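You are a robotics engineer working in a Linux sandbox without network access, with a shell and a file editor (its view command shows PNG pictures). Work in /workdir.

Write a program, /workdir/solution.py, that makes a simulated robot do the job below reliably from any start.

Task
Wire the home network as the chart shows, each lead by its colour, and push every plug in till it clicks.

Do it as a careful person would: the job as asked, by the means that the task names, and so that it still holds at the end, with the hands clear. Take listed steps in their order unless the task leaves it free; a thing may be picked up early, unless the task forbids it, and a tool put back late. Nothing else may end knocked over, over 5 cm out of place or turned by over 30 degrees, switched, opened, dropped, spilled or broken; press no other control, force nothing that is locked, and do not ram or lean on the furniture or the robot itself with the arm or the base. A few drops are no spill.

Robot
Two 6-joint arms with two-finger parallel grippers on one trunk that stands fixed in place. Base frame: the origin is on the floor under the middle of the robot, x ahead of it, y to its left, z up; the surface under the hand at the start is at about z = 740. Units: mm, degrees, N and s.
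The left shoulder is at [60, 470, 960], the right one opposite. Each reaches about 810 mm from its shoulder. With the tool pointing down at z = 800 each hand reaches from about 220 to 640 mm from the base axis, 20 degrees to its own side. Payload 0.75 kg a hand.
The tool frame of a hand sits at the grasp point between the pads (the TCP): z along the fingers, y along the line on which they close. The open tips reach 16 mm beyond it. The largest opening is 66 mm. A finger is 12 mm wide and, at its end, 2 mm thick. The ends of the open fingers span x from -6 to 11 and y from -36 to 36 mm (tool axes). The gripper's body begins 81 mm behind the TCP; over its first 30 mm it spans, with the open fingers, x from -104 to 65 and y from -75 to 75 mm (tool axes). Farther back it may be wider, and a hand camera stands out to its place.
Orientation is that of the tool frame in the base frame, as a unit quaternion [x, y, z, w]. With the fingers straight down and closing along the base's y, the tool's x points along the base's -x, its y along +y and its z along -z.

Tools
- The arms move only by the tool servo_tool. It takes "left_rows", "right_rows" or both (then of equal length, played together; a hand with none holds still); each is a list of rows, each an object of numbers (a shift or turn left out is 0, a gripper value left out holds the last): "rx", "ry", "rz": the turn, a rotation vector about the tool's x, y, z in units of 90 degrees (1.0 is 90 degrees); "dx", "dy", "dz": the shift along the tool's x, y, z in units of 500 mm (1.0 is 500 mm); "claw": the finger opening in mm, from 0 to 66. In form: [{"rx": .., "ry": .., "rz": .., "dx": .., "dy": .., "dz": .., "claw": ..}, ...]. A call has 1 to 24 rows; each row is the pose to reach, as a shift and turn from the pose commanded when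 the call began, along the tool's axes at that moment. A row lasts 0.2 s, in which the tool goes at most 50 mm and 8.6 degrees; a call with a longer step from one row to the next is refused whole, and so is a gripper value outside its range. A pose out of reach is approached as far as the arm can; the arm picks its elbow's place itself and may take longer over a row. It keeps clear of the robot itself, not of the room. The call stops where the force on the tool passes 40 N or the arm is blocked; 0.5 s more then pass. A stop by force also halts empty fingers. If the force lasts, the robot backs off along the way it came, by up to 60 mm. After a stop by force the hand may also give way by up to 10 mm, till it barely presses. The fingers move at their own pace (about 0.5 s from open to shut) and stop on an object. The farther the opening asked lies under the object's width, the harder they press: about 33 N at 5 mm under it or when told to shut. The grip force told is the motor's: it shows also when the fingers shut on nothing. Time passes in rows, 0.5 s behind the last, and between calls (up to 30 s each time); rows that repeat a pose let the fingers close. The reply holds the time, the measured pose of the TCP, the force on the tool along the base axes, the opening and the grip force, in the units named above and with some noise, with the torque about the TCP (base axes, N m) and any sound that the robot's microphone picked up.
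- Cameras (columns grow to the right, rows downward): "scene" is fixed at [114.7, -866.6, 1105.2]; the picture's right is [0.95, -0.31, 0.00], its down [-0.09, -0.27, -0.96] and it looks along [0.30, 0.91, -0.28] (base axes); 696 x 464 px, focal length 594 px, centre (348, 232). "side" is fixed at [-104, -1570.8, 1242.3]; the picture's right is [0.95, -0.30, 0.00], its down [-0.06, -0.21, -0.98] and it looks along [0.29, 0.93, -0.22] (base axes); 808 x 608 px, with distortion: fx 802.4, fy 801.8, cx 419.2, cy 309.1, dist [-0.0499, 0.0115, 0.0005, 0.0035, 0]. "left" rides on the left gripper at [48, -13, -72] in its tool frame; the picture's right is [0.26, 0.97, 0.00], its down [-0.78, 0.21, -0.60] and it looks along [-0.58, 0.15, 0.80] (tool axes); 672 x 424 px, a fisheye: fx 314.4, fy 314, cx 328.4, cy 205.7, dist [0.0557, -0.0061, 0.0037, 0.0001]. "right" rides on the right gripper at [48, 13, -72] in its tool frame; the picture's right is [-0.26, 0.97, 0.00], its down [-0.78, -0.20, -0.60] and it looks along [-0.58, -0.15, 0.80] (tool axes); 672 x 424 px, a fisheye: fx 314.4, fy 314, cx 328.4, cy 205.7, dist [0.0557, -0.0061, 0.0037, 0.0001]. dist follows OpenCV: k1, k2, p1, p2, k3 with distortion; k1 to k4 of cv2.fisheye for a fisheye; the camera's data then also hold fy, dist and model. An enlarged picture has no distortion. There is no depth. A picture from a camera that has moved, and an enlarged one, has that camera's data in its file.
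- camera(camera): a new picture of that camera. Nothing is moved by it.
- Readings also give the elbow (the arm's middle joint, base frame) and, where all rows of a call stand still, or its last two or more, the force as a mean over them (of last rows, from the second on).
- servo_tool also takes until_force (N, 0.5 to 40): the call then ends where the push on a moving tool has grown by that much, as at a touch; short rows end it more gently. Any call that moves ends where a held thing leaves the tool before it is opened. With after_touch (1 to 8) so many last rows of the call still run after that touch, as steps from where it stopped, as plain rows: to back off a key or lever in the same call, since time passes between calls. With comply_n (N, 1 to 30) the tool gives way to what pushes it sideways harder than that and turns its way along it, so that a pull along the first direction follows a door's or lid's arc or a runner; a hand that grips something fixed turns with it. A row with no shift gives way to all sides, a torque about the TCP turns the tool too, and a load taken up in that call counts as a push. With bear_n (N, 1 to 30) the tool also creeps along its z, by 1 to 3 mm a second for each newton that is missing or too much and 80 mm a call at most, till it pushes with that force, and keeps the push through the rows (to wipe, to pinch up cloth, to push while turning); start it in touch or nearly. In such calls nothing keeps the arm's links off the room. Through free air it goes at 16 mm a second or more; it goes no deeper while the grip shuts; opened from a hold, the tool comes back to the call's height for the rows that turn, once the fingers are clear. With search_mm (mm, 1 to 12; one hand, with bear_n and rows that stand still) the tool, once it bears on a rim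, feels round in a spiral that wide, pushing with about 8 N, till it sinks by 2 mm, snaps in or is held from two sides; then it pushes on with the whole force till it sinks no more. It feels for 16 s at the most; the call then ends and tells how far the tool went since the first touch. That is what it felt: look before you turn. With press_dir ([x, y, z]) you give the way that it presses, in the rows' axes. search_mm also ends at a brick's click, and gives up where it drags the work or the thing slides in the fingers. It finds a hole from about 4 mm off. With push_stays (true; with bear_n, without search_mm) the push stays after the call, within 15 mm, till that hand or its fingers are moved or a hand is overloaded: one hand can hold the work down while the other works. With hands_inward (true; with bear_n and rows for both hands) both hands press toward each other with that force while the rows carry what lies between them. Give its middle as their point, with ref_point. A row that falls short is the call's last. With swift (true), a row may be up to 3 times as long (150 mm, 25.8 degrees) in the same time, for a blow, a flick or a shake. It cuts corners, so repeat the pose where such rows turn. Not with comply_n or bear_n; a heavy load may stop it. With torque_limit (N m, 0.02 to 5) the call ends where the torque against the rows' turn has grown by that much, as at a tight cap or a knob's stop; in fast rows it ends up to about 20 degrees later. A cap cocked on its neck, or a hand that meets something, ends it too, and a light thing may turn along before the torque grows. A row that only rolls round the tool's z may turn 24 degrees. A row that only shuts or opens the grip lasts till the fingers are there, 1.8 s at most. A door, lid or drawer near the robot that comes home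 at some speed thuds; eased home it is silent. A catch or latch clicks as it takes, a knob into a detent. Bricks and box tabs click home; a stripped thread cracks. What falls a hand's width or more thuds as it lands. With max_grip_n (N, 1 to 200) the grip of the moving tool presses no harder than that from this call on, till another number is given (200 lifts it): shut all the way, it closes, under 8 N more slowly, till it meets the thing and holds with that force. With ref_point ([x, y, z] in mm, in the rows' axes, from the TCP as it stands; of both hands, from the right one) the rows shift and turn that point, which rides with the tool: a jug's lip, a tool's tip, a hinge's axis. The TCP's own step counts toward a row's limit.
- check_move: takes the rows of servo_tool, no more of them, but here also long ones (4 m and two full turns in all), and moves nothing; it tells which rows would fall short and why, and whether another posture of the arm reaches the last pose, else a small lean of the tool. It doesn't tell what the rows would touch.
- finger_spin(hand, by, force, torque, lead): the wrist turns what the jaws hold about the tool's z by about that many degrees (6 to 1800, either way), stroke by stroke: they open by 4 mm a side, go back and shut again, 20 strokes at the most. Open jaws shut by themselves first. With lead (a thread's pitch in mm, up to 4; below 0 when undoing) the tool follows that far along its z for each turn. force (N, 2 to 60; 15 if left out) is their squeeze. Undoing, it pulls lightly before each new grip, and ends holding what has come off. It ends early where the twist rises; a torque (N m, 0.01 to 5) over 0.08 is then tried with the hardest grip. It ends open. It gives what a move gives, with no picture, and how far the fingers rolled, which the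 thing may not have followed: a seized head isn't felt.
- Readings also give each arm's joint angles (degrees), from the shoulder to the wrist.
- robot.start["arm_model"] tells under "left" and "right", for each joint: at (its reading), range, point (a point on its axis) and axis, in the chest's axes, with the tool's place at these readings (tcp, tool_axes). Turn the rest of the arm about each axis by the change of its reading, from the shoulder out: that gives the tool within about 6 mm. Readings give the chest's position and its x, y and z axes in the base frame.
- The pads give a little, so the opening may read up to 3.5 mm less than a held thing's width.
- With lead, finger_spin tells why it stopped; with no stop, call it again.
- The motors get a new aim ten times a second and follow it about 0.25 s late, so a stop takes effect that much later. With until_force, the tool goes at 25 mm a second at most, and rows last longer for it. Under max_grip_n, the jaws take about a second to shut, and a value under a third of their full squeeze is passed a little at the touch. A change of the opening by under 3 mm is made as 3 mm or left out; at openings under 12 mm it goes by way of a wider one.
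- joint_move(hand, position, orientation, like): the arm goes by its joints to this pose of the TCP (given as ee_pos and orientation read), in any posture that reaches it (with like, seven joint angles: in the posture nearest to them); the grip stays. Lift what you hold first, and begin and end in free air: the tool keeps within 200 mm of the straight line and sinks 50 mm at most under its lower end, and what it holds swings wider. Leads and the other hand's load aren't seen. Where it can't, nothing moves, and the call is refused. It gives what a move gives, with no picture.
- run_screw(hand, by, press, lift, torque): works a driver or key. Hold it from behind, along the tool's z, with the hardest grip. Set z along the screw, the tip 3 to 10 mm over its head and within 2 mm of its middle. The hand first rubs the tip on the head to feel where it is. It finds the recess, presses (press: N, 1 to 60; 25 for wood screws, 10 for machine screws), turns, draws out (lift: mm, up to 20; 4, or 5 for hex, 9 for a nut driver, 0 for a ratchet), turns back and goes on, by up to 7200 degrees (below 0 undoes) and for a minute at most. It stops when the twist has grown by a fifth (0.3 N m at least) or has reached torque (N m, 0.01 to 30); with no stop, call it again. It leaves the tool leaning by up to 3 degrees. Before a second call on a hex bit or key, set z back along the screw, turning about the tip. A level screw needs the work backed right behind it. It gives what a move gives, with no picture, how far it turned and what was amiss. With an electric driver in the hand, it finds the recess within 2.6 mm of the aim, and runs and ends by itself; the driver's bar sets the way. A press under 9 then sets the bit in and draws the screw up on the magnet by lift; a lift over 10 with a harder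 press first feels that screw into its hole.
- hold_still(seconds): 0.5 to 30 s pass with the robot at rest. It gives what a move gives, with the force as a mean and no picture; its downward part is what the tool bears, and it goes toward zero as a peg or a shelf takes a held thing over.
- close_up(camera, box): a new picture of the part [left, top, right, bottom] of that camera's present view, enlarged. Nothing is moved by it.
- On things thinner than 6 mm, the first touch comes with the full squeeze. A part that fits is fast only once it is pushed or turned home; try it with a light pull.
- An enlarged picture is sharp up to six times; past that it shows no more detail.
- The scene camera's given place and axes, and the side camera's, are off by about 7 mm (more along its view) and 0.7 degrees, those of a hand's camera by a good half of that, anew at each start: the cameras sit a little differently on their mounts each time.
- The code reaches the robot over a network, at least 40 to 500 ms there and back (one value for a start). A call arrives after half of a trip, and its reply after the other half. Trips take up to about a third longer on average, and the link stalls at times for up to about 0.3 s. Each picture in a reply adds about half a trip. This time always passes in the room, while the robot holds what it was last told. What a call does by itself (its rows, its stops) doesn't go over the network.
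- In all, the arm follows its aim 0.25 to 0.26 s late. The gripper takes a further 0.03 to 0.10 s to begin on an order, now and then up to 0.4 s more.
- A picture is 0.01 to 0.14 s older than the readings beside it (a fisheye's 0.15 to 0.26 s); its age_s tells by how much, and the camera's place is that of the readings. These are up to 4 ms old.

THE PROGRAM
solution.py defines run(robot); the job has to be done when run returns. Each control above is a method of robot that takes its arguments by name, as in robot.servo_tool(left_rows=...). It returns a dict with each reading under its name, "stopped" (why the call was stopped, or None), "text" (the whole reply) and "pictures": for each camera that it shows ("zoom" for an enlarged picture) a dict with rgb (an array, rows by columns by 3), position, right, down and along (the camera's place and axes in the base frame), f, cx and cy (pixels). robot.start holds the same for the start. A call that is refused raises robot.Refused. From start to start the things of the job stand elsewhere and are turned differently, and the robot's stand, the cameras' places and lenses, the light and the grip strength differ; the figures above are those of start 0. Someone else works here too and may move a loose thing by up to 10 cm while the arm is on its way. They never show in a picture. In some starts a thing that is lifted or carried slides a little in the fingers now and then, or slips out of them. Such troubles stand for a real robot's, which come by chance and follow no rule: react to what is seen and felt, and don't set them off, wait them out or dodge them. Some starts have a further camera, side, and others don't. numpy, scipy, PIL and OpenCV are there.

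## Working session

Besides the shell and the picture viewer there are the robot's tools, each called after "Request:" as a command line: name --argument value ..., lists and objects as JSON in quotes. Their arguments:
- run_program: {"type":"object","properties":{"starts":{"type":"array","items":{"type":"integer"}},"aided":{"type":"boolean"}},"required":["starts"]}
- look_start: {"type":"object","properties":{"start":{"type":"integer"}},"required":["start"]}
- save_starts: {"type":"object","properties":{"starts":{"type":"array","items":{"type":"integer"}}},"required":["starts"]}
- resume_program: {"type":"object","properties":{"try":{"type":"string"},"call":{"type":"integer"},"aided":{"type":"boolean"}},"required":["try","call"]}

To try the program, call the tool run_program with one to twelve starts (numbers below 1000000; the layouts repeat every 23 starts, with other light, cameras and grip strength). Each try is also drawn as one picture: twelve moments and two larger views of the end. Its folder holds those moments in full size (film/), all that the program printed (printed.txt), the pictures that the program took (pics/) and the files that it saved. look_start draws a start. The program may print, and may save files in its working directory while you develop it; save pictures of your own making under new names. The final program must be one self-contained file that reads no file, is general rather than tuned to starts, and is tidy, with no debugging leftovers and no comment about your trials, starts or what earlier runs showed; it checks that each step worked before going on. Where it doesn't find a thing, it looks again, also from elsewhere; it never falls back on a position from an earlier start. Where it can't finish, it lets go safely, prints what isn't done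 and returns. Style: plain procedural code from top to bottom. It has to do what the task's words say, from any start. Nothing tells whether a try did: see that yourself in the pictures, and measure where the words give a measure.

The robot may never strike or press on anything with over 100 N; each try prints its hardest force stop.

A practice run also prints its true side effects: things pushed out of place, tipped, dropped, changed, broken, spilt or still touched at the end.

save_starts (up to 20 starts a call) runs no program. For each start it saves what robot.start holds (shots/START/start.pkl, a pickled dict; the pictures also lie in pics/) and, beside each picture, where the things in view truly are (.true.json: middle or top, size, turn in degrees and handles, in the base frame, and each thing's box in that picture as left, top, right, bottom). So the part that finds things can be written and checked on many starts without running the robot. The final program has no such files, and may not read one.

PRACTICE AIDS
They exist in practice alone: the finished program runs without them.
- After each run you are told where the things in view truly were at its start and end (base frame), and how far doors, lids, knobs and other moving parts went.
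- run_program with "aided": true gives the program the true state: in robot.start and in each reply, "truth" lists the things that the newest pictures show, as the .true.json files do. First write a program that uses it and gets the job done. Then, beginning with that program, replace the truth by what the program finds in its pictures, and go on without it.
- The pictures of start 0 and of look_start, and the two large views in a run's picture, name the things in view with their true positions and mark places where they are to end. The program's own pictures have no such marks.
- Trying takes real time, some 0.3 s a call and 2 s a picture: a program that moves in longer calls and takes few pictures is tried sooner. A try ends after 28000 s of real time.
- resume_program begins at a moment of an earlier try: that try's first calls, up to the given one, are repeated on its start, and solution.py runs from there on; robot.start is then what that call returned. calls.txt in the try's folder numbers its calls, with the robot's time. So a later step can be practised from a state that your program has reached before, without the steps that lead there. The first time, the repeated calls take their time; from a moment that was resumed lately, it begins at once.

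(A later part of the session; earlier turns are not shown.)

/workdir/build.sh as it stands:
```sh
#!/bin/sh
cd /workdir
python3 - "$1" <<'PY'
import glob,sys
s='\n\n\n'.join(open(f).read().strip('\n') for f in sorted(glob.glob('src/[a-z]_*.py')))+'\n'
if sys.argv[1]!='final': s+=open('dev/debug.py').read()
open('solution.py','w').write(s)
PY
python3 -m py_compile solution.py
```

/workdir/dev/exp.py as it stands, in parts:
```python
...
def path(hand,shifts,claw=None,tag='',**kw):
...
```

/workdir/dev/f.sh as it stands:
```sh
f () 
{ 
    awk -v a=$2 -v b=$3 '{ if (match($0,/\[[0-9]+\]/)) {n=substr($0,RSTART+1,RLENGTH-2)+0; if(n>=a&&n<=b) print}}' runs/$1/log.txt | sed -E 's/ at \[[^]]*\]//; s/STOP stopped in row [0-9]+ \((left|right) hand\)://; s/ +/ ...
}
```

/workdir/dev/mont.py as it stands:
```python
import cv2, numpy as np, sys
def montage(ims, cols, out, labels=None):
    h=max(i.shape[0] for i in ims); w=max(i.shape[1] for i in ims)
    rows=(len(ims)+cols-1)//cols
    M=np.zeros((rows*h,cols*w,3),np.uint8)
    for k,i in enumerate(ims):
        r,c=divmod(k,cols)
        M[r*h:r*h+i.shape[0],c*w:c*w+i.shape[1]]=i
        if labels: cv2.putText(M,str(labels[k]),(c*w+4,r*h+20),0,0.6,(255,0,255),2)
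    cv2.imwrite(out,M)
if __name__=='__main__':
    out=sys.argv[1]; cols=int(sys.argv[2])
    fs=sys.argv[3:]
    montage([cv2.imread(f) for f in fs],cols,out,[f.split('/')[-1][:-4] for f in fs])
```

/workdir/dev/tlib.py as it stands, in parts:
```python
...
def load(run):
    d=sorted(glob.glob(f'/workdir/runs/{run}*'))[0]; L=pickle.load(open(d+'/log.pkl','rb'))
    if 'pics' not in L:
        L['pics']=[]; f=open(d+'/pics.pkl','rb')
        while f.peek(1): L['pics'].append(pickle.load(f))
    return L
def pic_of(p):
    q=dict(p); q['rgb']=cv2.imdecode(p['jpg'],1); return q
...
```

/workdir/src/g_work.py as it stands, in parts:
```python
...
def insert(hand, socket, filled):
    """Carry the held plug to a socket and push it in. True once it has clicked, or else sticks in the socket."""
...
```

```bash
cd /workdir && source dev/f.sh; f 029_start107 733 751 220; echo; f 028_start101 556 568 220; python3 dev/v_steps.py 029_start107 600 860 3 2>&1 | tail -3
```

```text
 [733] . r d [5.2 1. 7.4] F [-1.4 -3.5 1.1] gap 30.2 
 [733] < unload None
 [734] . r d [0. 0. 0.] F [ 2.6 -0.8 2.3] gap 14.2 
 [734] < close_on True
 [735] . r d [ 0.9 0.7 36. ] nose [ -93.1 -214.2 30. ] [ -1.5 -0.1 -59.9] F [ 3.7 1.7 -2. ] gap 14.2 
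 [735] < pick_up True
 [736] held False <[-105.2 -193.4 29.6] [ -1.5 -0.1 -59.9]> 
 [736] < carries_cord False
 [736] > insert right 8 [0,1,2,5,6]
 [737] . r d [ 0. 0.2 35.5] nose [ -89.8 -219.8 62.5] [ -1.7 -0.2 -59.9] F [ 3.5 2. -4.4] gap 14.2 
 [738] . r d [183.3 -64. -0.6] nose [ -56.1 -377.5 55.1] [1.3 0.2 0.1] F [ 2.8 2.2 -1.1] gap 13.9 
 [739] . r d [11.1 -7.1 5.7] nose [ -49. -385.2 58.9] [1.5 0.3 0.3] F [-0.2 0.3 -1.8] gap 13.9 
 [741] look pic 192 right True (50, 0.77) [-525.9 -30.4 -742.2] [-3.3 -1.2 2.9]
 [741] held False <[ -73.7 -386.1 58.4] [1.4 0.7 0.4]> 
 [741] < insert False
 [741] > put_down right <[ -67. -355. 7.5] [0. 0. 0.]> 73.29
 [742] . r d [ 6.9 31.4 -0.5] nose [ -39.9 -357.6 67.4] [ 0.3 -0.6 -0.3] F [-2.6 -0.8 0.5] gap 13.9 
 [743] . r d [ -3.1 2.4 -33.7] nose [ -40.1 -352.5 34.9] [-0. -0.3 0. ] F [-1.1 -0.2 0.6] gap 13.9 
 [744] . r d [ -2.9 -2.5 -26.3] nose [ -42. -352.1 10.4] [-0. -0.2 0. ] F [1.6 1.9 1. ] gap 13.9 
 [745] . r d [-0.9 -2.9 -1.8] nose [ -42.6 -352.3 8.3] [ 0.1 -0.1 0.2] F [1.1 1.5 0.3] gap 13.9 
 [746] . r d [-0.4 -2.7 0.2] nose [ -43.6 -355.5 7. ] [-0.2 -0.1 0.2] F [1.5 1. 1. ] gap 13.9 
 [746] > unload right
 [746] < unload None
 [747] . r d [0. 0. 0.] nose [ -43.7 -355.4 6.8] [ 0. -0.2 0.3] F [1.8 1.3 0.9] gap 28.1 
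 [748] . r d [ 1.7 0.7 60. ] F [-0.2 -0.5 -2.2] gap 28.1 
 [748] < put_down True
[748] < move_plug False
[749] . r d [-0. -0. 49.5] F [ 0.6 -0.1 -2.5] gap 28.1 
[750] . r d [-127.4 27.8 177.8] F [ 0.2 0.1 -2.1] gap 28.1 ['heard: thud'] 
[751] . r d [-6.1 11.4 -8. ] F [0.4 0.3 1.5] gap 28.1 

 [556] . l d [0. 0. 0.] F [-2.5 2.7 0.7] gap 14.1 
 [556] < close_on True
 [557] . l d [ 0.5 -0.5 36. ] nose [-103. 61.6 22.2] [-4.4 7. 79.8] F [ 2.9 -4.6 -1.2] gap 14.1 
 [557] < pick_up True
 [558] held True <[-107.4 38. 25.2] [-5.3 7.5 80. ]> 
 [558] < carries_cord False
 [558] > put_down left <[-60. 60. 7.5] [ 0. 0. 24.]> 80.00
 [559] . l d [ 0.3 -0.3 43.8] nose [-106.6 65.5 62.3] [-4.7 7.5 80.1] F [ 1.1 -0.5 -2.4] gap 13.9 
 [560] . l d [ 44.2 -30.3 8.5] nose [-37. 58.6 90.4] [-1.8 -0.6 24.3] F [ 1.1 -1.9 0.9] gap 13.9 
 [561] . l d [ -1. 11. -21.4] nose [-35.9 70.9 66.8] [-1.8 -0.5 24.2] F [ 1.1 -3. 0.3] gap 13.9 
 [562] . l d [ -2.6 -0.4 -33.2] nose [-36.2 73.1 36.4] [ 0.1 0.1 23.7] F [-2.7 2.9 0.4] gap 13.9 
 [563] . l d [ -1.8 -3.4 -27.9] nose [-36.5 70.6 8.6] [ 0.2 0.1 24.2] F [-1.9 2.4 1.2] gap 13.9 
 [563] > unload left
 [563] < unload None
 [564] . l d [0. 0. 0.] nose [-35.9 69.8 8. ] [ 0.2 0.1 24.2] F [-3.4 3.6 0.5] gap 28.1 
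 [565] . l d [ 0.8 -1.1 60. ] F [ 1.6 -2.1 -1.9] gap 28.3 
 [565] < put_down True
[565] < move_plug True
[566] . l d [ 0.3 -0.3 57.5] F [ 0.6 -1. -3.1] gap 28.3 
[567] . l d [-54.7 283.3 129.6] F [ 0.8 -1.6 0.6] gap 27.6 ['heard: thud'] 
[568] . l d [0. 0. 0.] F [ 2.6 -1.4 0.3] gap 65.5 
```

View /workdir/viz/a.png

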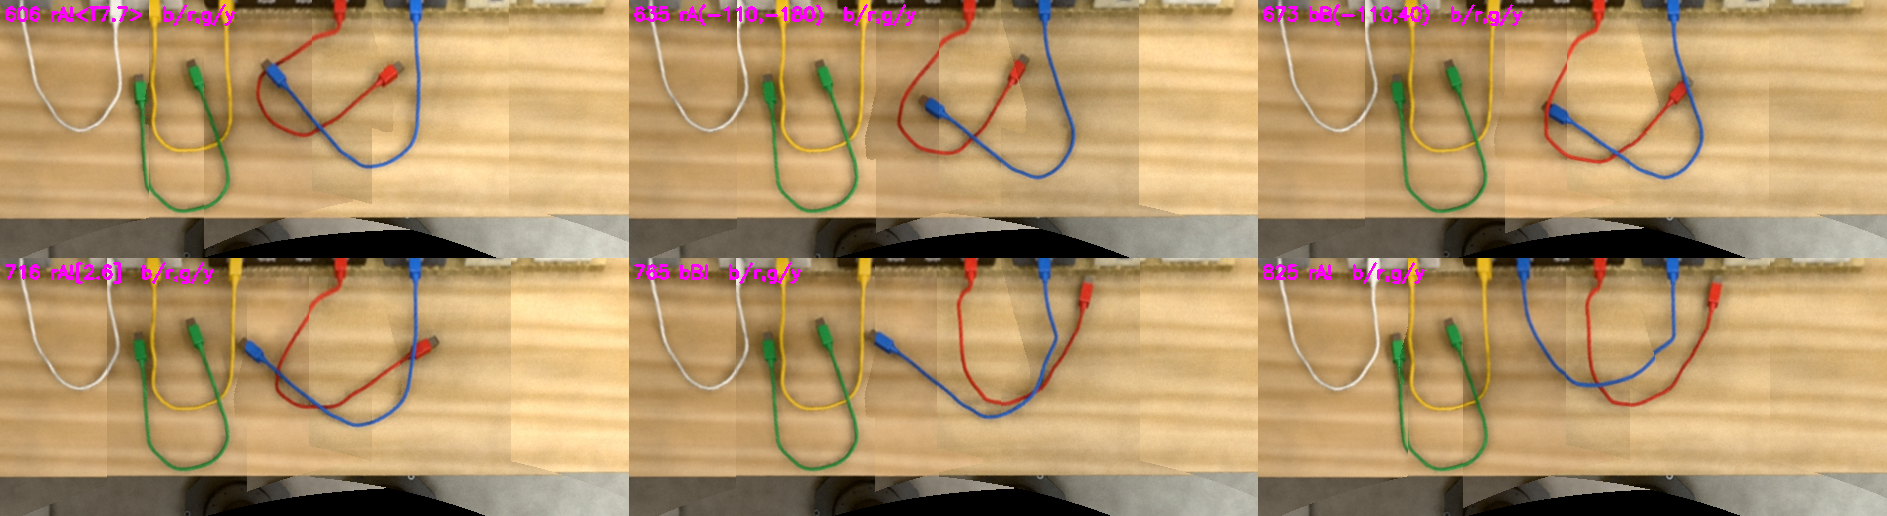

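```bash
cd /workdir && cat dev/v_held.py | head -30; python3 dev/v_held.py 029_start107:732,736,740,741 028_start101:554,558 2>&1 | tail
```

```text
import sys; sys.path.insert(0,'/workdir/dev')
from tlib import *
ims=[];lab=[]
for a in sys.argv[1:]:
    run,idx=a.split(':'); P=load(run)['pics']
    for n in idx.split(','):
        p=[p for p in P if p['tag']==n][0]; h=hand_of(p); pic=pic_of(p); before=h['held']
        view=dict(hand_view(h,pic),camera=h['mount']); pr=square_in_fingers(before)
        s0=fit_plug([view],h['colour'],pr,pr,np.array([1.5,0.3,1.5,1,4,1]),(2,1,.6,.6))
        ok=measure_held(h,pic); d=chain(inverse(before),h['held']); print(run,n,'first',round(s0[1],2),angles(chain(inverse(before),s0[0])[0]),'final',ok,d[1],angles(d[0]))
        im=pic['rgb'][:,:,::-1].copy(); im=np.clip(im*1.5,0,255).astype(np.uint8); im[view['mask']]//=2
        draw(im,pic,h['mount'],before,(0,255,255)); draw(im,pic,h['mount'],h['held'])
        ims.append(cv2.resize(im,(450,450),interpolation=cv2.INTER_AREA)); lab.append(f'{run} {n}')
montage(ims,4,'/workdir/viz/a.png',lab)
Traceback (most recent call last):
  File "/workdir/dev/v_held.py", line 7, in <module>
    p=[p for p in P if p['tag']==n][0]; h=hand_of(p); pic=pic_of(p); before=h['held']
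      ~~~~~~~~~~~~~~~~~~~~~~~~~~~~~^^^
IndexError: list index out of range
```

```bash
cd /workdir && cat > dev/v_raw.py <<'E'
import sys; sys.path.insert(0,'/workdir/dev')
from tlib import *
ims=[];lab=[]
for a in sys.argv[1:]:
    run,idx=a.split(':'); P=load(run)['pics']; lo,hi=map(int,idx.split('-'))
    for p in P:
        if lo<=int(p['tag'])<=hi:
            im=pic_of(p)['rgb'][:,:,::-1].copy(); h,w=im.shape[:2]
            if w>h: im=im[:,(w-h)//2:(w+h)//2]
            ims.append(cv2.resize(im,(400,400),interpolation=cv2.INTER_AREA)); lab.append(f"{run[4:]} {p['tag']}")
montage(ims,4,'/workdir/viz/a.png',lab)
E
python3 dev/v_raw.py 029_start107:725-741 028_start101:548-558
```

```text
(no output)
```

View /workdir/viz/a.png

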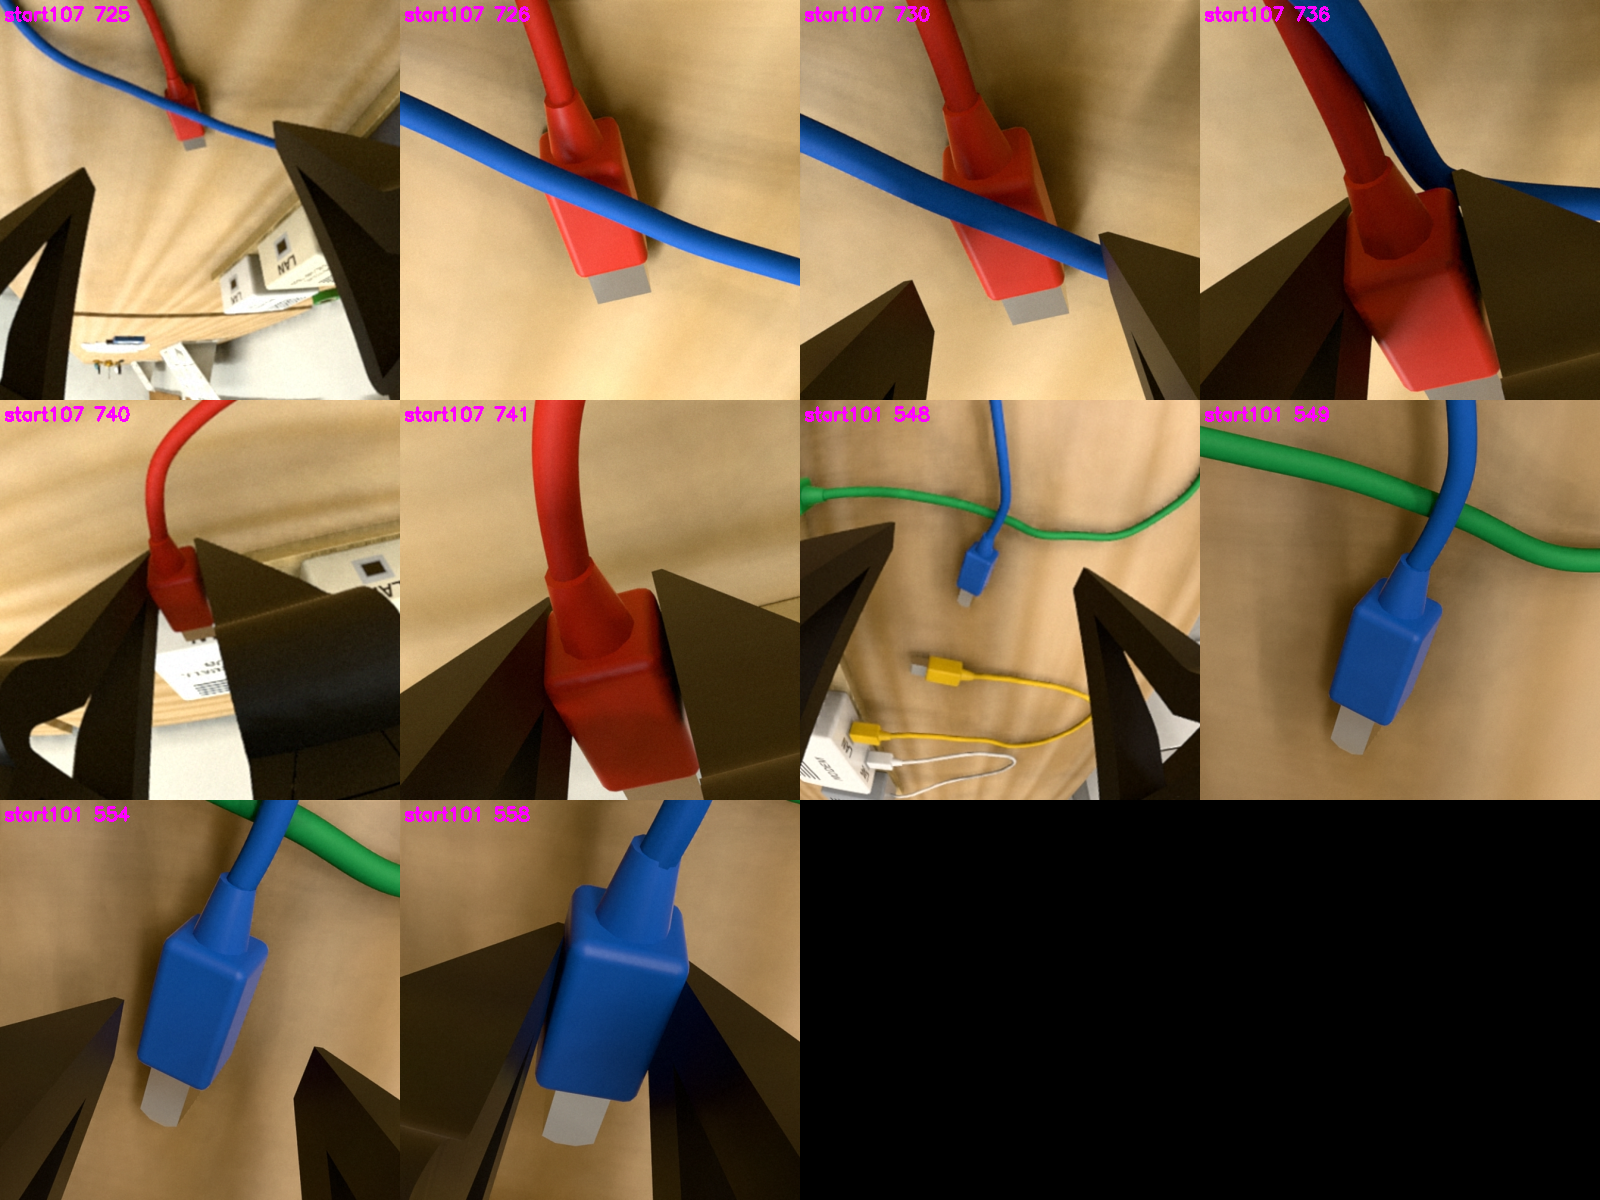

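```bash
cd /workdir && ./build.sh final && python3 dev/lint.py; grep -n -i "open(\|pickle\|truth\|debug\|import " solution.py; grep -n "print(" solution.py; python3 -c "
s=[23*k+l for k,l in zip(range(400,9000,700),range(0,23,2))]; print(s,[x%23 for x in s])
s=[23*k+l for k,l in zip(range(11000,40000,2300),list(range(1,23,2))+[0])]; print(s,[x%23 for x in s])"; md5sum solution.py
```

```text
unused ['run']
twice []
long [] lines 1807
7:import cv2
8:import numpy as np
9:from scipy.ndimage import gaussian_filter1d
10:from scipy.spatial.transform import Rotation
1787:        print("Not done: the devices were not found, so nothing is plugged in.")
1791:        print("Not done: the chart could not be read, so nothing is plugged in.")
1802:            print("A step was refused:", refusal)
1805:            print("Not done: no plug is in", name)
1807:            print("Not done: the plug still stands out of", name)
[9200, 25302, 41404, 57506, 73608, 89710, 105812, 121914, 138016, 154118, 170220, 186322] [0, 2, 4, 6, 8, 10, 12, 14, 16, 18, 20, 22]
[253001, 305903, 358805, 411707, 464609, 517511, 570413, 623315, 676217, 729119, 782021, 834900] [1, 3, 5, 7, 9, 11, 13, 15, 17, 19, 21, 0]
b7f031fd70f604c69ec5f0a73e963681  solution.py
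```

Request:
run_program --starts '[9200,25302,41404,57506,73608,89710,105812,121914,138016,154118,170220,186322]'

```text
start 9200: the program ran to its end; ended at 2018 s after 1105 calls; force stops 0; side effects: none; picture: runs/031_start9200/film.png
truly, at the start (base frame, mm): yellow lead middle [361.0, 80.0, 743.0]; yellow plug middle [474.0, 136.0, 747.0], turned -90.0 degrees; yellow plug middle [474.0, 26.0, 747.0], turned -90.0 degrees; blue lead middle [301.0, -324.0, 743.0]; blue plug middle [418.0, -279.0, 747.0], turned -95.0 degrees; blue plug middle [409.0, -388.0, 747.0], turned -95.0 degrees; green lead middle [292.0, 174.0, 744.0]; green plug middle [409.0, 217.0, 747.0], turned -96.0 degrees; green plug middle [398.0, 107.0, 748.0], turned -96.0 degrees; red lead middle [318.0, -196.0, 743.0]; red plug middle [392.0, -96.0, 747.0], turned -63.0 degrees; red plug middle [443.0, -193.0, 747.0], turned -63.0 degrees; white lead middle [402.0, 345.0, 748.0]; white plug middle [440.0, 272.0, 747.0], turned -82.0 degrees; wiring chart middle [763.0, 70.0, 873.0], turned -86.0 degrees
truly, at the end (base frame, mm): yellow lead middle [402.0, 161.0, 756.0]; yellow plug middle [513.0, 215.0, 773.0], turned -91.0 degrees; yellow plug middle [513.0, 109.0, 773.0], turned -88.0 degrees; blue lead middle [409.0, -42.0, 755.0]; blue plug middle [513.0, 59.0, 773.0], turned -88.0 degrees; blue plug middle [513.0, -144.0, 773.0], turned -92.0 degrees; green lead middle [420.0, -122.0, 760.0]; green plug middle [513.0, 10.0, 773.0], turned -89.0 degrees; green plug middle [513.0, -250.0, 773.0], turned -90.0 degrees; red lead middle [435.0, -196.0, 757.0]; red plug middle [512.0, -41.0, 773.0], turned -88.0 degrees; red plug middle [513.0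, -350.0, 773.0], turned -91.0 degrees; white lead middle [430.0, 338.0, 754.0]; white plug middle [511.0, 275.0, 772.0], turned -89.0 degrees

start 25302: the program ran to its end; ended at 1799 s after 941 calls; force stops 0; side effects: none; picture: runs/031_start25302/film.png
truly, at the start (base frame, mm): yellow lead middle [358.0, 21.0, 744.0]; yellow plug middle [478.0, 67.0, 747.0], turned -98.0 degrees; yellow plug middle [463.0, -42.0, 747.0], turned -98.0 degrees; blue lead middle [298.0, -350.0, 743.0]; blue plug middle [389.0, -264.0, 747.0], turned -73.0 degrees; blue plug middle [422.0, -369.0, 747.0], turned -73.0 degrees; green lead middle [349.0, 165.0, 743.0]; green plug middle [463.0, 216.0, 747.0], turned -92.0 degrees; green plug middle [459.0, 106.0, 747.0], turned -92.0 degrees; red lead middle [271.0, -5.0, 743.0]; red plug middle [395.0, -20.0, 747.0], turned -123.0 degrees; red plug middle [336.0, -112.0, 747.0], turned -123.0 degrees; white lead middle [399.0, 372.0, 748.0]; white plug middle [436.0, 308.0, 747.0], turned -93.0 degrees
truly, at the end (base frame, mm): yellow lead middle [402.0, 157.0, 755.0]; yellow plug middle [513.0, 216.0, 773.0], turned -91.0 degrees; yellow plug middle [513.0, 110.0, 773.0], turned -92.0 degrees; blue lead middle [409.0, -41.0, 757.0]; blue plug middle [513.0, 60.0, 773.0], turned -91.0 degrees; blue plug middle [513.0, -144.0, 773.0], turned -92.0 degrees; green lead middle [420.0, -119.0, 754.0]; green plug middle [513.0, 10.0, 773.0], turned -89.0 degrees; green plug middle [513.0, -250.0, 773.0], turned -90.0 degrees; red lead middle [435.0, -195.0, 760.0]; red plug middle [513.0, -41.0, 773.0], turned -88.0 degrees; red plug middle [513.0, -349.0, 773.0], turned -92.0 degrees; white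 lead middle [430.0, 336.0, 755.0]; white plug middle [511.0, 275.0, 773.0], turned -91.0 degrees

start 41404: the program ran to its end; ended at 1564 s after 973 calls; force stops 0; side effects: none; picture: runs/031_start41404/film.png
truly, at the start (base frame, mm): yellow lead middle [313.0, -70.0, 743.0]; yellow plug middle [415.0, 4.0, 747.0], turned -80.0 degrees; yellow plug middle [434.0, -105.0, 747.0], turned -80.0 degrees; blue lead middle [294.0, -411.0, 743.0]; blue plug middle [396.0, -339.0, 747.0], turned -81.0 degrees; blue plug middle [414.0, -448.0, 747.0], turned -81.0 degrees; green lead middle [349.0, 82.0, 743.0]; green plug middle [452.0, 153.0, 747.0], turned -81.0 degrees; green plug middle [468.0, 44.0, 747.0], turned -81.0 degrees; red lead middle [317.0, -205.0, 743.0]; red plug middle [438.0, -173.0, 747.0], turned -101.0 degrees; red plug middle [416.0, -281.0, 747.0], turned -101.0 degrees; white lead middle [398.0, 325.0, 748.0]; white plug middle [432.0, 267.0, 747.0], turned -85.0 degrees
truly, at the end (base frame, mm): yellow lead middle [401.0, 115.0, 757.0]; yellow plug middle [513.0, 165.0, 773.0], turned -91.0 degrees; yellow plug middle [512.0, 61.0, 774.0], turned -93.0 degrees; blue lead middle [409.0, -94.0, 756.0]; blue plug middle [513.0, 9.0, 773.0], turned -88.0 degrees; blue plug middle [513.0, -195.0, 773.0], turned -91.0 degrees; green lead middle [420.0, -171.0, 755.0]; green plug middle [513.0, -41.0, 773.0], turned -88.0 degrees; green plug middle [513.0, -300.0, 773.0], turned -90.0 degrees; red lead middle [435.0, -246.0, 758.0]; red plug middle [513.0, -91.0, 773.0], turned -88.0 degrees; red plug middle [513.0, -400.0, 773.0], turned -92.0 degrees; white lead middle [430.0, 288.0, 754.0]; white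 plug middle [511.0, 225.0, 772.0], turned -92.0 degrees

start 57506: the program ran to its end; ended at 1433 s after 773 calls; force stops 0; side effects: none; picture: runs/031_start57506/film.png
truly, at the start (base frame, mm): yellow lead middle [308.0, 54.0, 743.0]; yellow plug middle [426.0, 97.0, 747.0], turned -96.0 degrees; yellow plug middle [414.0, -12.0, 747.0], turned -96.0 degrees; blue lead middle [342.0, -219.0, 743.0]; blue plug middle [470.0, -224.0, 747.0], turned -116.0 degrees; blue plug middle [415.0, -319.0, 747.0], turned -119.0 degrees; green lead middle [341.0, 283.0, 743.0]; green plug middle [464.0, 306.0, 747.0], turned -106.0 degrees; green plug middle [435.0, 200.0, 747.0], turned -106.0 degrees; red lead middle [342.0, -94.0, 743.0]; red plug middle [462.0, -64.0, 747.0], turned -101.0 degrees; red plug middle [442.0, -172.0, 747.0], turned -105.0 degrees; white lead middle [396.0, 433.0, 748.0]; white plug middle [426.0, 380.0, 747.0], turned -83.0 degrees
truly, at the end (base frame, mm): yellow lead middle [402.0, 213.0, 755.0]; yellow plug middle [513.0, 265.0, 773.0], turned -90.0 degrees; yellow plug middle [513.0, 160.0, 773.0], turned -91.0 degrees; blue lead middle [410.0, 9.0, 756.0]; blue plug middle [513.0, 110.0, 773.0], turned -92.0 degrees; blue plug middle [513.0, -95.0, 773.0], turned -92.0 degrees; green lead middle [419.0, -70.0, 759.0]; green plug middle [513.0, 59.0, 773.0], turned -89.0 degrees; green plug middle [513.0, -200.0, 773.0], turned -91.0 degrees; red lead middle [436.0, -146.0, 757.0]; red plug middle [513.0, 9.0, 773.0], turned -88.0 degrees; red plug middle [513.0, -300.0, 773.0], turned -91.0 degrees; white lead middle [430.0, 388.0, 754.0]; white plug middle [512.0, 325.0, 772.0], turned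 -89.0 degrees

start 73608: the program ran to its end; ended at 1717 s after 1034 calls; force stops 0; side effects: none; picture: runs/031_start73608/film.png
truly, at the start (base frame, mm): yellow lead middle [348.0, 52.0, 744.0]; yellow plug middle [468.0, 91.0, 747.0], turned -99.0 degrees; yellow plug middle [451.0, -18.0, 747.0], turned -97.0 degrees; blue lead middle [328.0, -194.0, 743.0]; blue plug middle [431.0, -123.0, 747.0], turned -81.0 degrees; blue plug middle [448.0, -231.0, 747.0], turned -81.0 degrees; green lead middle [292.0, 157.0, 745.0]; green plug middle [413.0, 183.0, 747.0], turned -104.0 degrees; green plug middle [388.0, 74.0, 748.0], turned -106.0 degrees; red lead middle [342.0, -13.0, 743.0]; red plug middle [455.0, 39.0, 747.0], turned -91.0 degrees; red plug middle [453.0, -71.0, 747.0], turned -91.0 degrees; white lead middle [411.0, 388.0, 748.0]; white plug middle [465.0, 311.0, 747.0], turned -88.0 degrees
truly, at the end (base frame, mm): yellow lead middle [402.0, 211.0, 755.0]; yellow plug middle [513.0, 265.0, 773.0], turned -91.0 degrees; yellow plug middle [513.0, 160.0, 773.0], turned -89.0 degrees; blue lead middle [409.0, 8.0, 755.0]; blue plug middle [513.0, 110.0, 773.0], turned -89.0 degrees; blue plug middle [513.0, -94.0, 773.0], turned -92.0 degrees; green lead middle [419.0, -70.0, 759.0]; green plug middle [513.0, 60.0, 773.0], turned -89.0 degrees; green plug middle [513.0, -200.0, 773.0], turned -90.0 degrees; red lead middle [436.0, -145.0, 757.0]; red plug middle [513.0, 9.0, 773.0], turned -88.0 degrees; red plug middle [513.0, -300.0, 773.0], turned -92.0 degrees; white lead middle [430.0, 386.0, 754.0]; white plug middle [511.0, 325.0, 772.0], turned -89.0 degrees

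start 89710: the program ran to its end; ended at 1179 s after 736 calls; force stops 0; side effects: none; picture: runs/031_start89710/film.png
truly, at the start (base frame, mm): yellow lead middle [339.0, 67.0, 744.0]; yellow plug middle [416.0, 157.0, 747.0], turned -72.0 degrees; yellow plug middle [470.0, 59.0, 747.0], turned -70.0 degrees; blue lead middle [292.0, -231.0, 745.0]; blue plug middle [409.0, -175.0, 748.0], turned -92.0 degrees; blue plug middle [398.0, -310.0, 747.0], turned -100.0 degrees; green lead middle [333.0, 55.0, 743.0]; green plug middle [451.0, 117.0, 747.0], turned -83.0 degrees; green plug middle [439.0, 6.0, 747.0], turned -85.0 degrees; red lead middle [323.0, -220.0, 743.0]; red plug middle [409.0, -131.0, 747.0], turned -71.0 degrees; red plug middle [449.0, -233.0, 747.0], turned -70.0 degrees; white lead middle [414.0, 357.0, 748.0]; white plug middle [478.0, 300.0, 747.0], turned -88.0 degrees
truly, at the end (base frame, mm): yellow lead middle [402.0, 164.0, 756.0]; yellow plug middle [513.0, 215.0, 773.0], turned -91.0 degrees; yellow plug middle [513.0, 110.0, 773.0], turned -92.0 degrees; blue lead middle [409.0, -42.0, 756.0]; blue plug middle [512.0, 60.0, 773.0], turned -91.0 degrees; blue plug middle [513.0, -145.0, 773.0], turned -92.0 degrees; green lead middle [419.0, -120.0, 759.0]; green plug middle [513.0, 9.0, 773.0], turned -89.0 degrees; green plug middle [513.0, -250.0, 773.0], turned -91.0 degrees; red lead middle [435.0, -196.0, 757.0]; red plug middle [512.0, -41.0, 773.0], turned -87.0 degrees; red plug middle [513.0, -350.0, 773.0], turned -92.0 degrees; white lead middle [430.0, 336.0, 754.0]; white plug middle [511.0, 275.0, 772.0], turned -89.0 degrees

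start 105812: the program ran to its end; ended at 29 s after 17 calls; force stops 0; side effects: none; picture: runs/031_start105812/film.png
truly, at the start (base frame, mm): yellow lead middle [300.0, 163.0, 743.0]; yellow plug middle [418.0, 207.0, 747.0], turned -96.0 degrees; yellow plug middle [406.0, 98.0, 747.0], turned -96.0 degrees; blue lead middle [276.0, -183.0, 744.0]; blue plug middle [371.0, -99.0, 748.0], turned -74.0 degrees; blue plug middle [397.0, -205.0, 747.0], turned -71.0 degrees; green lead middle [276.0, 98.0, 744.0]; green plug middle [383.0, 163.0, 747.0], turned -85.0 degrees; green plug middle [393.0, 53.0, 747.0], turned -85.0 degrees; red lead middle [297.0, -88.0, 743.0]; red plug middle [418.0, -33.0, 747.0], turned -91.0 degrees; red plug middle [399.0, -151.0, 747.0], turned -89.0 degrees; white lead middle [353.0, 413.0, 748.0]; white plug middle [398.0, 346.0, 747.0], turned -95.0 degrees; wiring chart middle [753.0, -24.0, 873.0], turned -92.0 degrees
truly, at the end (base frame, mm): yellow lead middle [300.0, 163.0, 743.0]; yellow plug middle [418.0, 207.0, 747.0], turned -96.0 degrees; yellow plug middle [406.0, 98.0, 747.0], turned -96.0 degrees; blue lead middle [276.0, -183.0, 744.0]; blue plug middle [371.0, -99.0, 748.0], turned -74.0 degrees; blue plug middle [397.0, -205.0, 747.0], turned -71.0 degrees; green lead middle [276.0, 98.0, 744.0]; green plug middle [383.0, 163.0, 747.0], turned -85.0 degrees; green plug middle [393.0, 53.0, 747.0], turned -85.0 degrees; red lead middle [297.0, -88.0, 743.0]; red plug middle [418.0, -33.0, 747.0], turned -91.0 degrees; red plug middle [399.0, -151.0, 747.0], turned -89.0 degrees; white lead middle [353.0, 413.0, 748.0]; white plug middle [398.0, 346.0, 747.0], turned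 -95.0 degrees
Not done: the devices were not found, so nothing is plugged in.

start 121914: the program ran to its end; ended at 1843 s after 1181 calls; force stops 0; side effects: none; picture: runs/031_start121914/film.png
truly, at the start (base frame, mm): yellow lead middle [332.0, 150.0, 744.0]; yellow plug middle [457.0, 151.0, 747.0], turned -115.0 degrees; yellow plug middle [415.0, 58.0, 747.0], turned -113.0 degrees; blue lead middle [320.0, -380.0, 743.0]; blue plug middle [396.0, -281.0, 747.0], turned -64.0 degrees; blue plug middle [445.0, -379.0, 747.0], turned -64.0 degrees; green lead middle [361.0, 162.0, 743.0]; green plug middle [478.0, 211.0, 747.0], turned -95.0 degrees; green plug middle [468.0, 101.0, 747.0], turned -93.0 degrees; red lead middle [343.0, -25.0, 743.0]; red plug middle [467.0, -8.0, 747.0], turned -108.0 degrees; red plug middle [433.0, -112.0, 747.0], turned -108.0 degrees; white lead middle [406.0, 362.0, 748.0]; white plug middle [457.0, 312.0, 747.0], turned -83.0 degrees
truly, at the end (base frame, mm): yellow lead middle [401.0, 164.0, 756.0]; yellow plug middle [513.0, 215.0, 773.0], turned -89.0 degrees; yellow plug middle [513.0, 111.0, 773.0], turned -92.0 degrees; blue lead middle [419.0, -68.0, 756.0]; blue plug middle [513.0, 59.0, 773.0], turned -88.0 degrees; blue plug middle [513.0, -146.0, 773.0], turned -88.0 degrees; green lead middle [425.0, -104.0, 760.0]; green plug middle [513.0, 10.0, 773.0], turned -89.0 degrees; green plug middle [513.0, -250.0, 773.0], turned -90.0 degrees; red lead middle [435.0, -196.0, 760.0]; red plug middle [513.0, -41.0, 773.0], turned -88.0 degrees; red plug middle [513.0, -349.0, 773.0], turned -92.0 degrees; white lead middle [430.0, 334.0, 755.0]; white plug middle [511.0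, 276.0, 773.0], turned -92.0 degrees

start 138016: the program ran to its end; ended at 2133 s after 1307 calls; force stops 0; side effects: none; picture: runs/031_start138016/film.png
truly, at the start (base frame, mm): yellow lead middle [316.0, -143.0, 743.0]; yellow plug middle [404.0, -53.0, 747.0], turned -70.0 degrees; yellow plug middle [441.0, -156.0, 747.0], turned -70.0 degrees; blue lead middle [344.0, -477.0, 743.0]; blue plug middle [433.0, -388.0, 747.0], turned -71.0 degrees; blue plug middle [469.0, -492.0, 747.0], turned -71.0 degrees; green lead middle [358.0, -37.0, 744.0]; green plug middle [476.0, 4.0, 747.0], turned -97.0 degrees; green plug middle [464.0, -105.0, 747.0], turned -97.0 degrees; red lead middle [320.0, -270.0, 743.0]; red plug middle [423.0, -199.0, 747.0], turned -82.0 degrees; red plug middle [439.0, -308.0, 747.0], turned -82.0 degrees; white lead middle [398.0, 290.0, 748.0]; white plug middle [430.0, 233.0, 747.0], turned -94.0 degrees
truly, at the end (base frame, mm): yellow lead middle [402.0, 66.0, 756.0]; yellow plug middle [513.0, 115.0, 773.0], turned -92.0 degrees; yellow plug middle [513.0, 10.0, 773.0], turned -91.0 degrees; blue lead middle [409.0, -145.0, 756.0]; blue plug middle [513.0, -41.0, 773.0], turned -88.0 degrees; blue plug middle [513.0, -245.0, 773.0], turned -90.0 degrees; green lead middle [419.0, -220.0, 755.0]; green plug middle [513.0, -91.0, 773.0], turned -88.0 degrees; green plug middle [513.0, -350.0, 773.0], turned -91.0 degrees; red lead middle [436.0, -295.0, 754.0]; red plug middle [513.0, -141.0, 773.0], turned -88.0 degrees; red plug middle [513.0, -450.0, 773.0], turned -91.0 degrees; white lead middle [430.0, 237.0, 755.0]; white plug middle [511.0, 175.0, 773.0], turned -92.0 degrees

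start 154118: the program ran to its end; ended at 1352 s after 882 calls; force stops 0; side effects: none; picture: runs/031_start154118/film.png
truly, at the start (base frame, mm): yellow lead middle [301.0, 33.0, 743.0]; yellow plug middle [408.0, 93.0, 747.0], turned -90.0 degrees; yellow plug middle [419.0, -18.0, 747.0], turned -87.0 degrees; blue lead middle [260.0, -290.0, 743.0]; blue plug middle [353.0, -206.0, 747.0], turned -74.0 degrees; blue plug middle [383.0, -312.0, 747.0], turned -74.0 degrees; green lead middle [260.0, 122.0, 744.0]; green plug middle [373.0, 157.0, 747.0], turned -101.0 degrees; green plug middle [368.0, 50.0, 747.0], turned -101.0 degrees; red lead middle [251.0, -93.0, 743.0]; red plug middle [370.0, -55.0, 747.0], turned -98.0 degrees; red plug middle [355.0, -164.0, 747.0], turned -98.0 degrees; white lead middle [364.0, 392.0, 748.0]; white plug middle [424.0, 313.0, 747.0], turned -93.0 degrees; wiring chart middle [705.0, 201.0, 873.0], turned -92.0 degrees
truly, at the end (base frame, mm): yellow lead middle [351.0, 212.0, 756.0]; yellow plug middle [463.0, 265.0, 773.0], turned -90.0 degrees; yellow plug middle [462.0, 160.0, 773.0], turned -89.0 degrees; blue lead middle [359.0, 7.0, 755.0]; blue plug middle [463.0, 110.0, 772.0], turned -89.0 degrees; blue plug middle [463.0, -95.0, 773.0], turned -91.0 degrees; green lead middle [370.0, -70.0, 755.0]; green plug middle [463.0, 59.0, 773.0], turned -88.0 degrees; green plug middle [463.0, -200.0, 773.0], turned -91.0 degrees; red lead middle [386.0, -145.0, 755.0]; red plug middle [463.0, 9.0, 773.0], turned -88.0 degrees; red plug middle [463.0, -300.0, 773.0], turned -92.0 degrees; white lead middle [380.0, 389.0, 753.0]; white plug middle [461.0, 325.0, 772.0], turned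 -90.0 degrees

start 170220: the program ran to its end; ended at 1895 s after 1138 calls; force stops 0; side effects: none; picture: runs/031_start170220/film.png
truly, at the start (base frame, mm): yellow lead middle [345.0, 90.0, 743.0]; yellow plug middle [462.0, 126.0, 747.0], turned -99.0 degrees; yellow plug middle [449.0, 17.0, 747.0], turned -99.0 degrees; blue lead middle [320.0, -376.0, 743.0]; blue plug middle [442.0, -350.0, 747.0], turned -104.0 degrees; blue plug middle [416.0, -457.0, 747.0], turned -104.0 degrees; green lead middle [354.0, 83.0, 746.0]; green plug middle [484.0, 65.0, 747.0], turned -123.0 degrees; green plug middle [409.0, -25.0, 748.0], turned -122.0 degrees; red lead middle [344.0, -170.0, 743.0]; red plug middle [431.0, -80.0, 747.0], turned -70.0 degrees; red plug middle [469.0, -183.0, 747.0], turned -70.0 degrees; white lead middle [408.0, 296.0, 748.0]; white plug middle [458.0, 222.0, 747.0], turned -88.0 degrees
truly, at the end (base frame, mm): yellow lead middle [402.0, 113.0, 756.0]; yellow plug middle [513.0, 165.0, 773.0], turned -92.0 degrees; yellow plug middle [513.0, 60.0, 773.0], turned -91.0 degrees; blue lead middle [409.0, -93.0, 755.0]; blue plug middle [512.0, 10.0, 772.0], turned -89.0 degrees; blue plug middle [513.0, -195.0, 773.0], turned -91.0 degrees; green lead middle [420.0, -171.0, 755.0]; green plug middle [513.0, -41.0, 773.0], turned -88.0 degrees; green plug middle [513.0, -300.0, 773.0], turned -90.0 degrees; red lead middle [435.0, -246.0, 756.0]; red plug middle [513.0, -91.0, 773.0], turned -88.0 degrees; red plug middle [513.0, -400.0, 773.0], turned -92.0 degrees; white lead middle [430.0, 289.0, 754.0]; white plug middle [511.0, 225.0, 772.0], turned -91.0 degrees

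start 186322: the program ran to its end; ended at 1721 s after 903 calls; force stops 0; side effects: none; picture: runs/031_start186322/film.png
truly, at the start (base frame, mm): yellow lead middle [349.0, 77.0, 750.0]; yellow plug middle [445.0, 157.0, 747.0], turned -78.0 degrees; yellow plug middle [468.0, 49.0, 748.0], turned -78.0 degrees; blue lead middle [337.0, -264.0, 743.0]; blue plug middle [462.0, -269.0, 747.0], turned -118.0 degrees; blue plug middle [410.0, -366.0, 747.0], turned -118.0 degrees; green lead middle [256.0, 64.0, 742.0]; green plug middle [362.0, 130.0, 747.0], turned -84.0 degrees; green plug middle [373.0, 20.0, 747.0], turned -84.0 degrees; red lead middle [360.0, -72.0, 743.0]; red plug middle [473.0, -20.0, 747.0], turned -91.0 degrees; red plug middle [471.0, -130.0, 747.0], turned -91.0 degrees; white lead middle [399.0, 364.0, 748.0]; white plug middle [434.0, 289.0, 747.0], turned -95.0 degrees
truly, at the end (base frame, mm): yellow lead middle [403.0, 161.0, 761.0]; yellow plug middle [513.0, 215.0, 773.0], turned -91.0 degrees; yellow plug middle [513.0, 111.0, 774.0], turned -92.0 degrees; blue lead middle [409.0, -43.0, 755.0]; blue plug middle [512.0, 60.0, 773.0], turned -91.0 degrees; blue plug middle [513.0, -145.0, 773.0], turned -92.0 degrees; green lead middle [418.0, -119.0, 759.0]; green plug middle [513.0, 9.0, 773.0], turned -89.0 degrees; green plug middle [513.0, -250.0, 773.0], turned -91.0 degrees; red lead middle [435.0, -196.0, 757.0]; red plug middle [513.0, -41.0, 773.0], turned -88.0 degrees; red plug middle [513.0, -350.0, 773.0], turned -92.0 degrees; white lead middle [430.0, 337.0, 756.0]; white plug middle [511.0, 275.0, 774.0], turned -91.0 degrees
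```

```bash
cd /workdir && md5sum solution.py && ls runs/031_start105812 runs/031_start105812/pics && cat runs/031_start105812/calls.txt | cut -c1-160 && cat dev/tlib.py
```

```text
b7f031fd70f604c69ec5f0a73e963681  solution.py
runs/031_start105812:
calls.txt
film
film.png
pics
printed.txt
solution.py

runs/031_start105812/pics:
000_left.json
000_left.png
000_right.json
000_right.png
000_scene.json
000_scene.png
000_side.json
000_side.png
005_right.json
005_right.png
007_right.json
007_right.png
012_left.json
012_left.png
015_left.json
015_left.png
017_left.json
017_left.png
020_left.json
020_left.png
1 2.2 s servo_tool
2 3.9 s servo_tool
3 6.2 s servo_tool
4 6.4 s camera
5 9.2 s servo_tool
6 9.4 s camera
7 12.6 s servo_tool
8 13.7 s servo_tool
9 16.1 s servo_tool
10 16.2 s camera
11 19.1 s servo_tool
12 19.2 s camera
13 22.5 s servo_tool
14 22.7 s camera
15 25.7 s servo_tool
16 25.9 s camera
17 29.2 s servo_tool
import sys,time,pickle,glob; sys.path.insert(0,'/workdir/dev')
from cam import start,truth
from mont import montage
for f in sorted(glob.glob('/workdir/src/[a-z]_*.py')): exec(open(f).read())
np.set_printoptions(precision=2,suppress=True,linewidth=200)
def rd(r,h): return Rotation.from_quat(r[h+'_orientation']).as_matrix(),np.array(r[h+'_ee_pos'],float)
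def org(st):
    c=max([t for t in truth(st) if t['name']=='white lead'][0]['corners'],key=lambda c:c[0]); return np.array([c[0]-2,c[1]-360,740.])
def yaw_of(R): return np.degrees(np.arctan2(R[1,0],R[0,0]))
def draw(im,pic,camera,plug,col=(255,0,255)):
    local=chain(inverse(plug),camera); P,T,N=plug_outline(local[1])
    for u in project(pic,local,np.vstack([P,[[NOSE_TIP,-5.8,4],[NOSE_TIP,5.8,4]]])): cv2.circle(im,tuple((u*8).astype(int)),8,col,-1,cv2.LINE_AA,3)
def load(run):
    d=sorted(glob.glob(f'/workdir/runs/{run}*'))[0]; L=pickle.load(open(d+'/log.pkl','rb'))
    if 'pics' not in L:
        L['pics']=[]; f=open(d+'/pics.pkl','rb')
        while f.peek(1): L['pics'].append(pickle.load(f))
    return L
def pic_of(p):
    q=dict(p); q['rgb']=cv2.imdecode(p['jpg'],1); return q
def hand_of(p):
    return dict(name=p['cam'],mount=p['mount'],gap=p['gap'],read=p['tool'],turn=np.eye(3),shift=np.zeros(3),held=p['held'],colour=p['colour'])
def view_of(p): return hand_view(hand_of(p),pic_of(p))
```

View /workdir/runs/031_start105812/film.png

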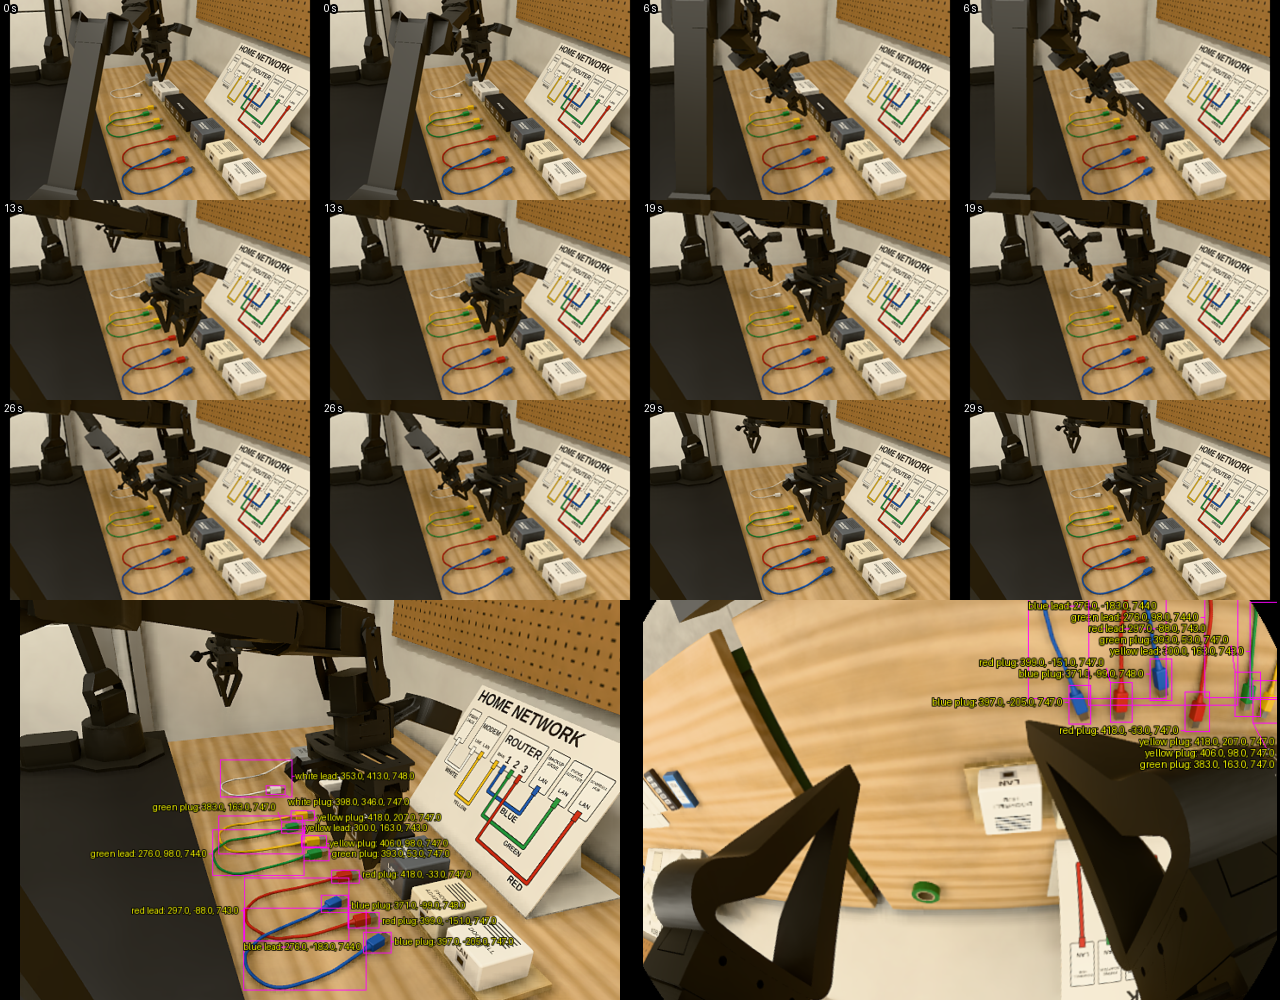

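Request:
save_starts --starts '[105812]'

```text
shots/105812: start.pkl, pics/000_scene.true.json, pics/000_right.true.json, pics/000_left.true.json, pics/000_side.true.json
```

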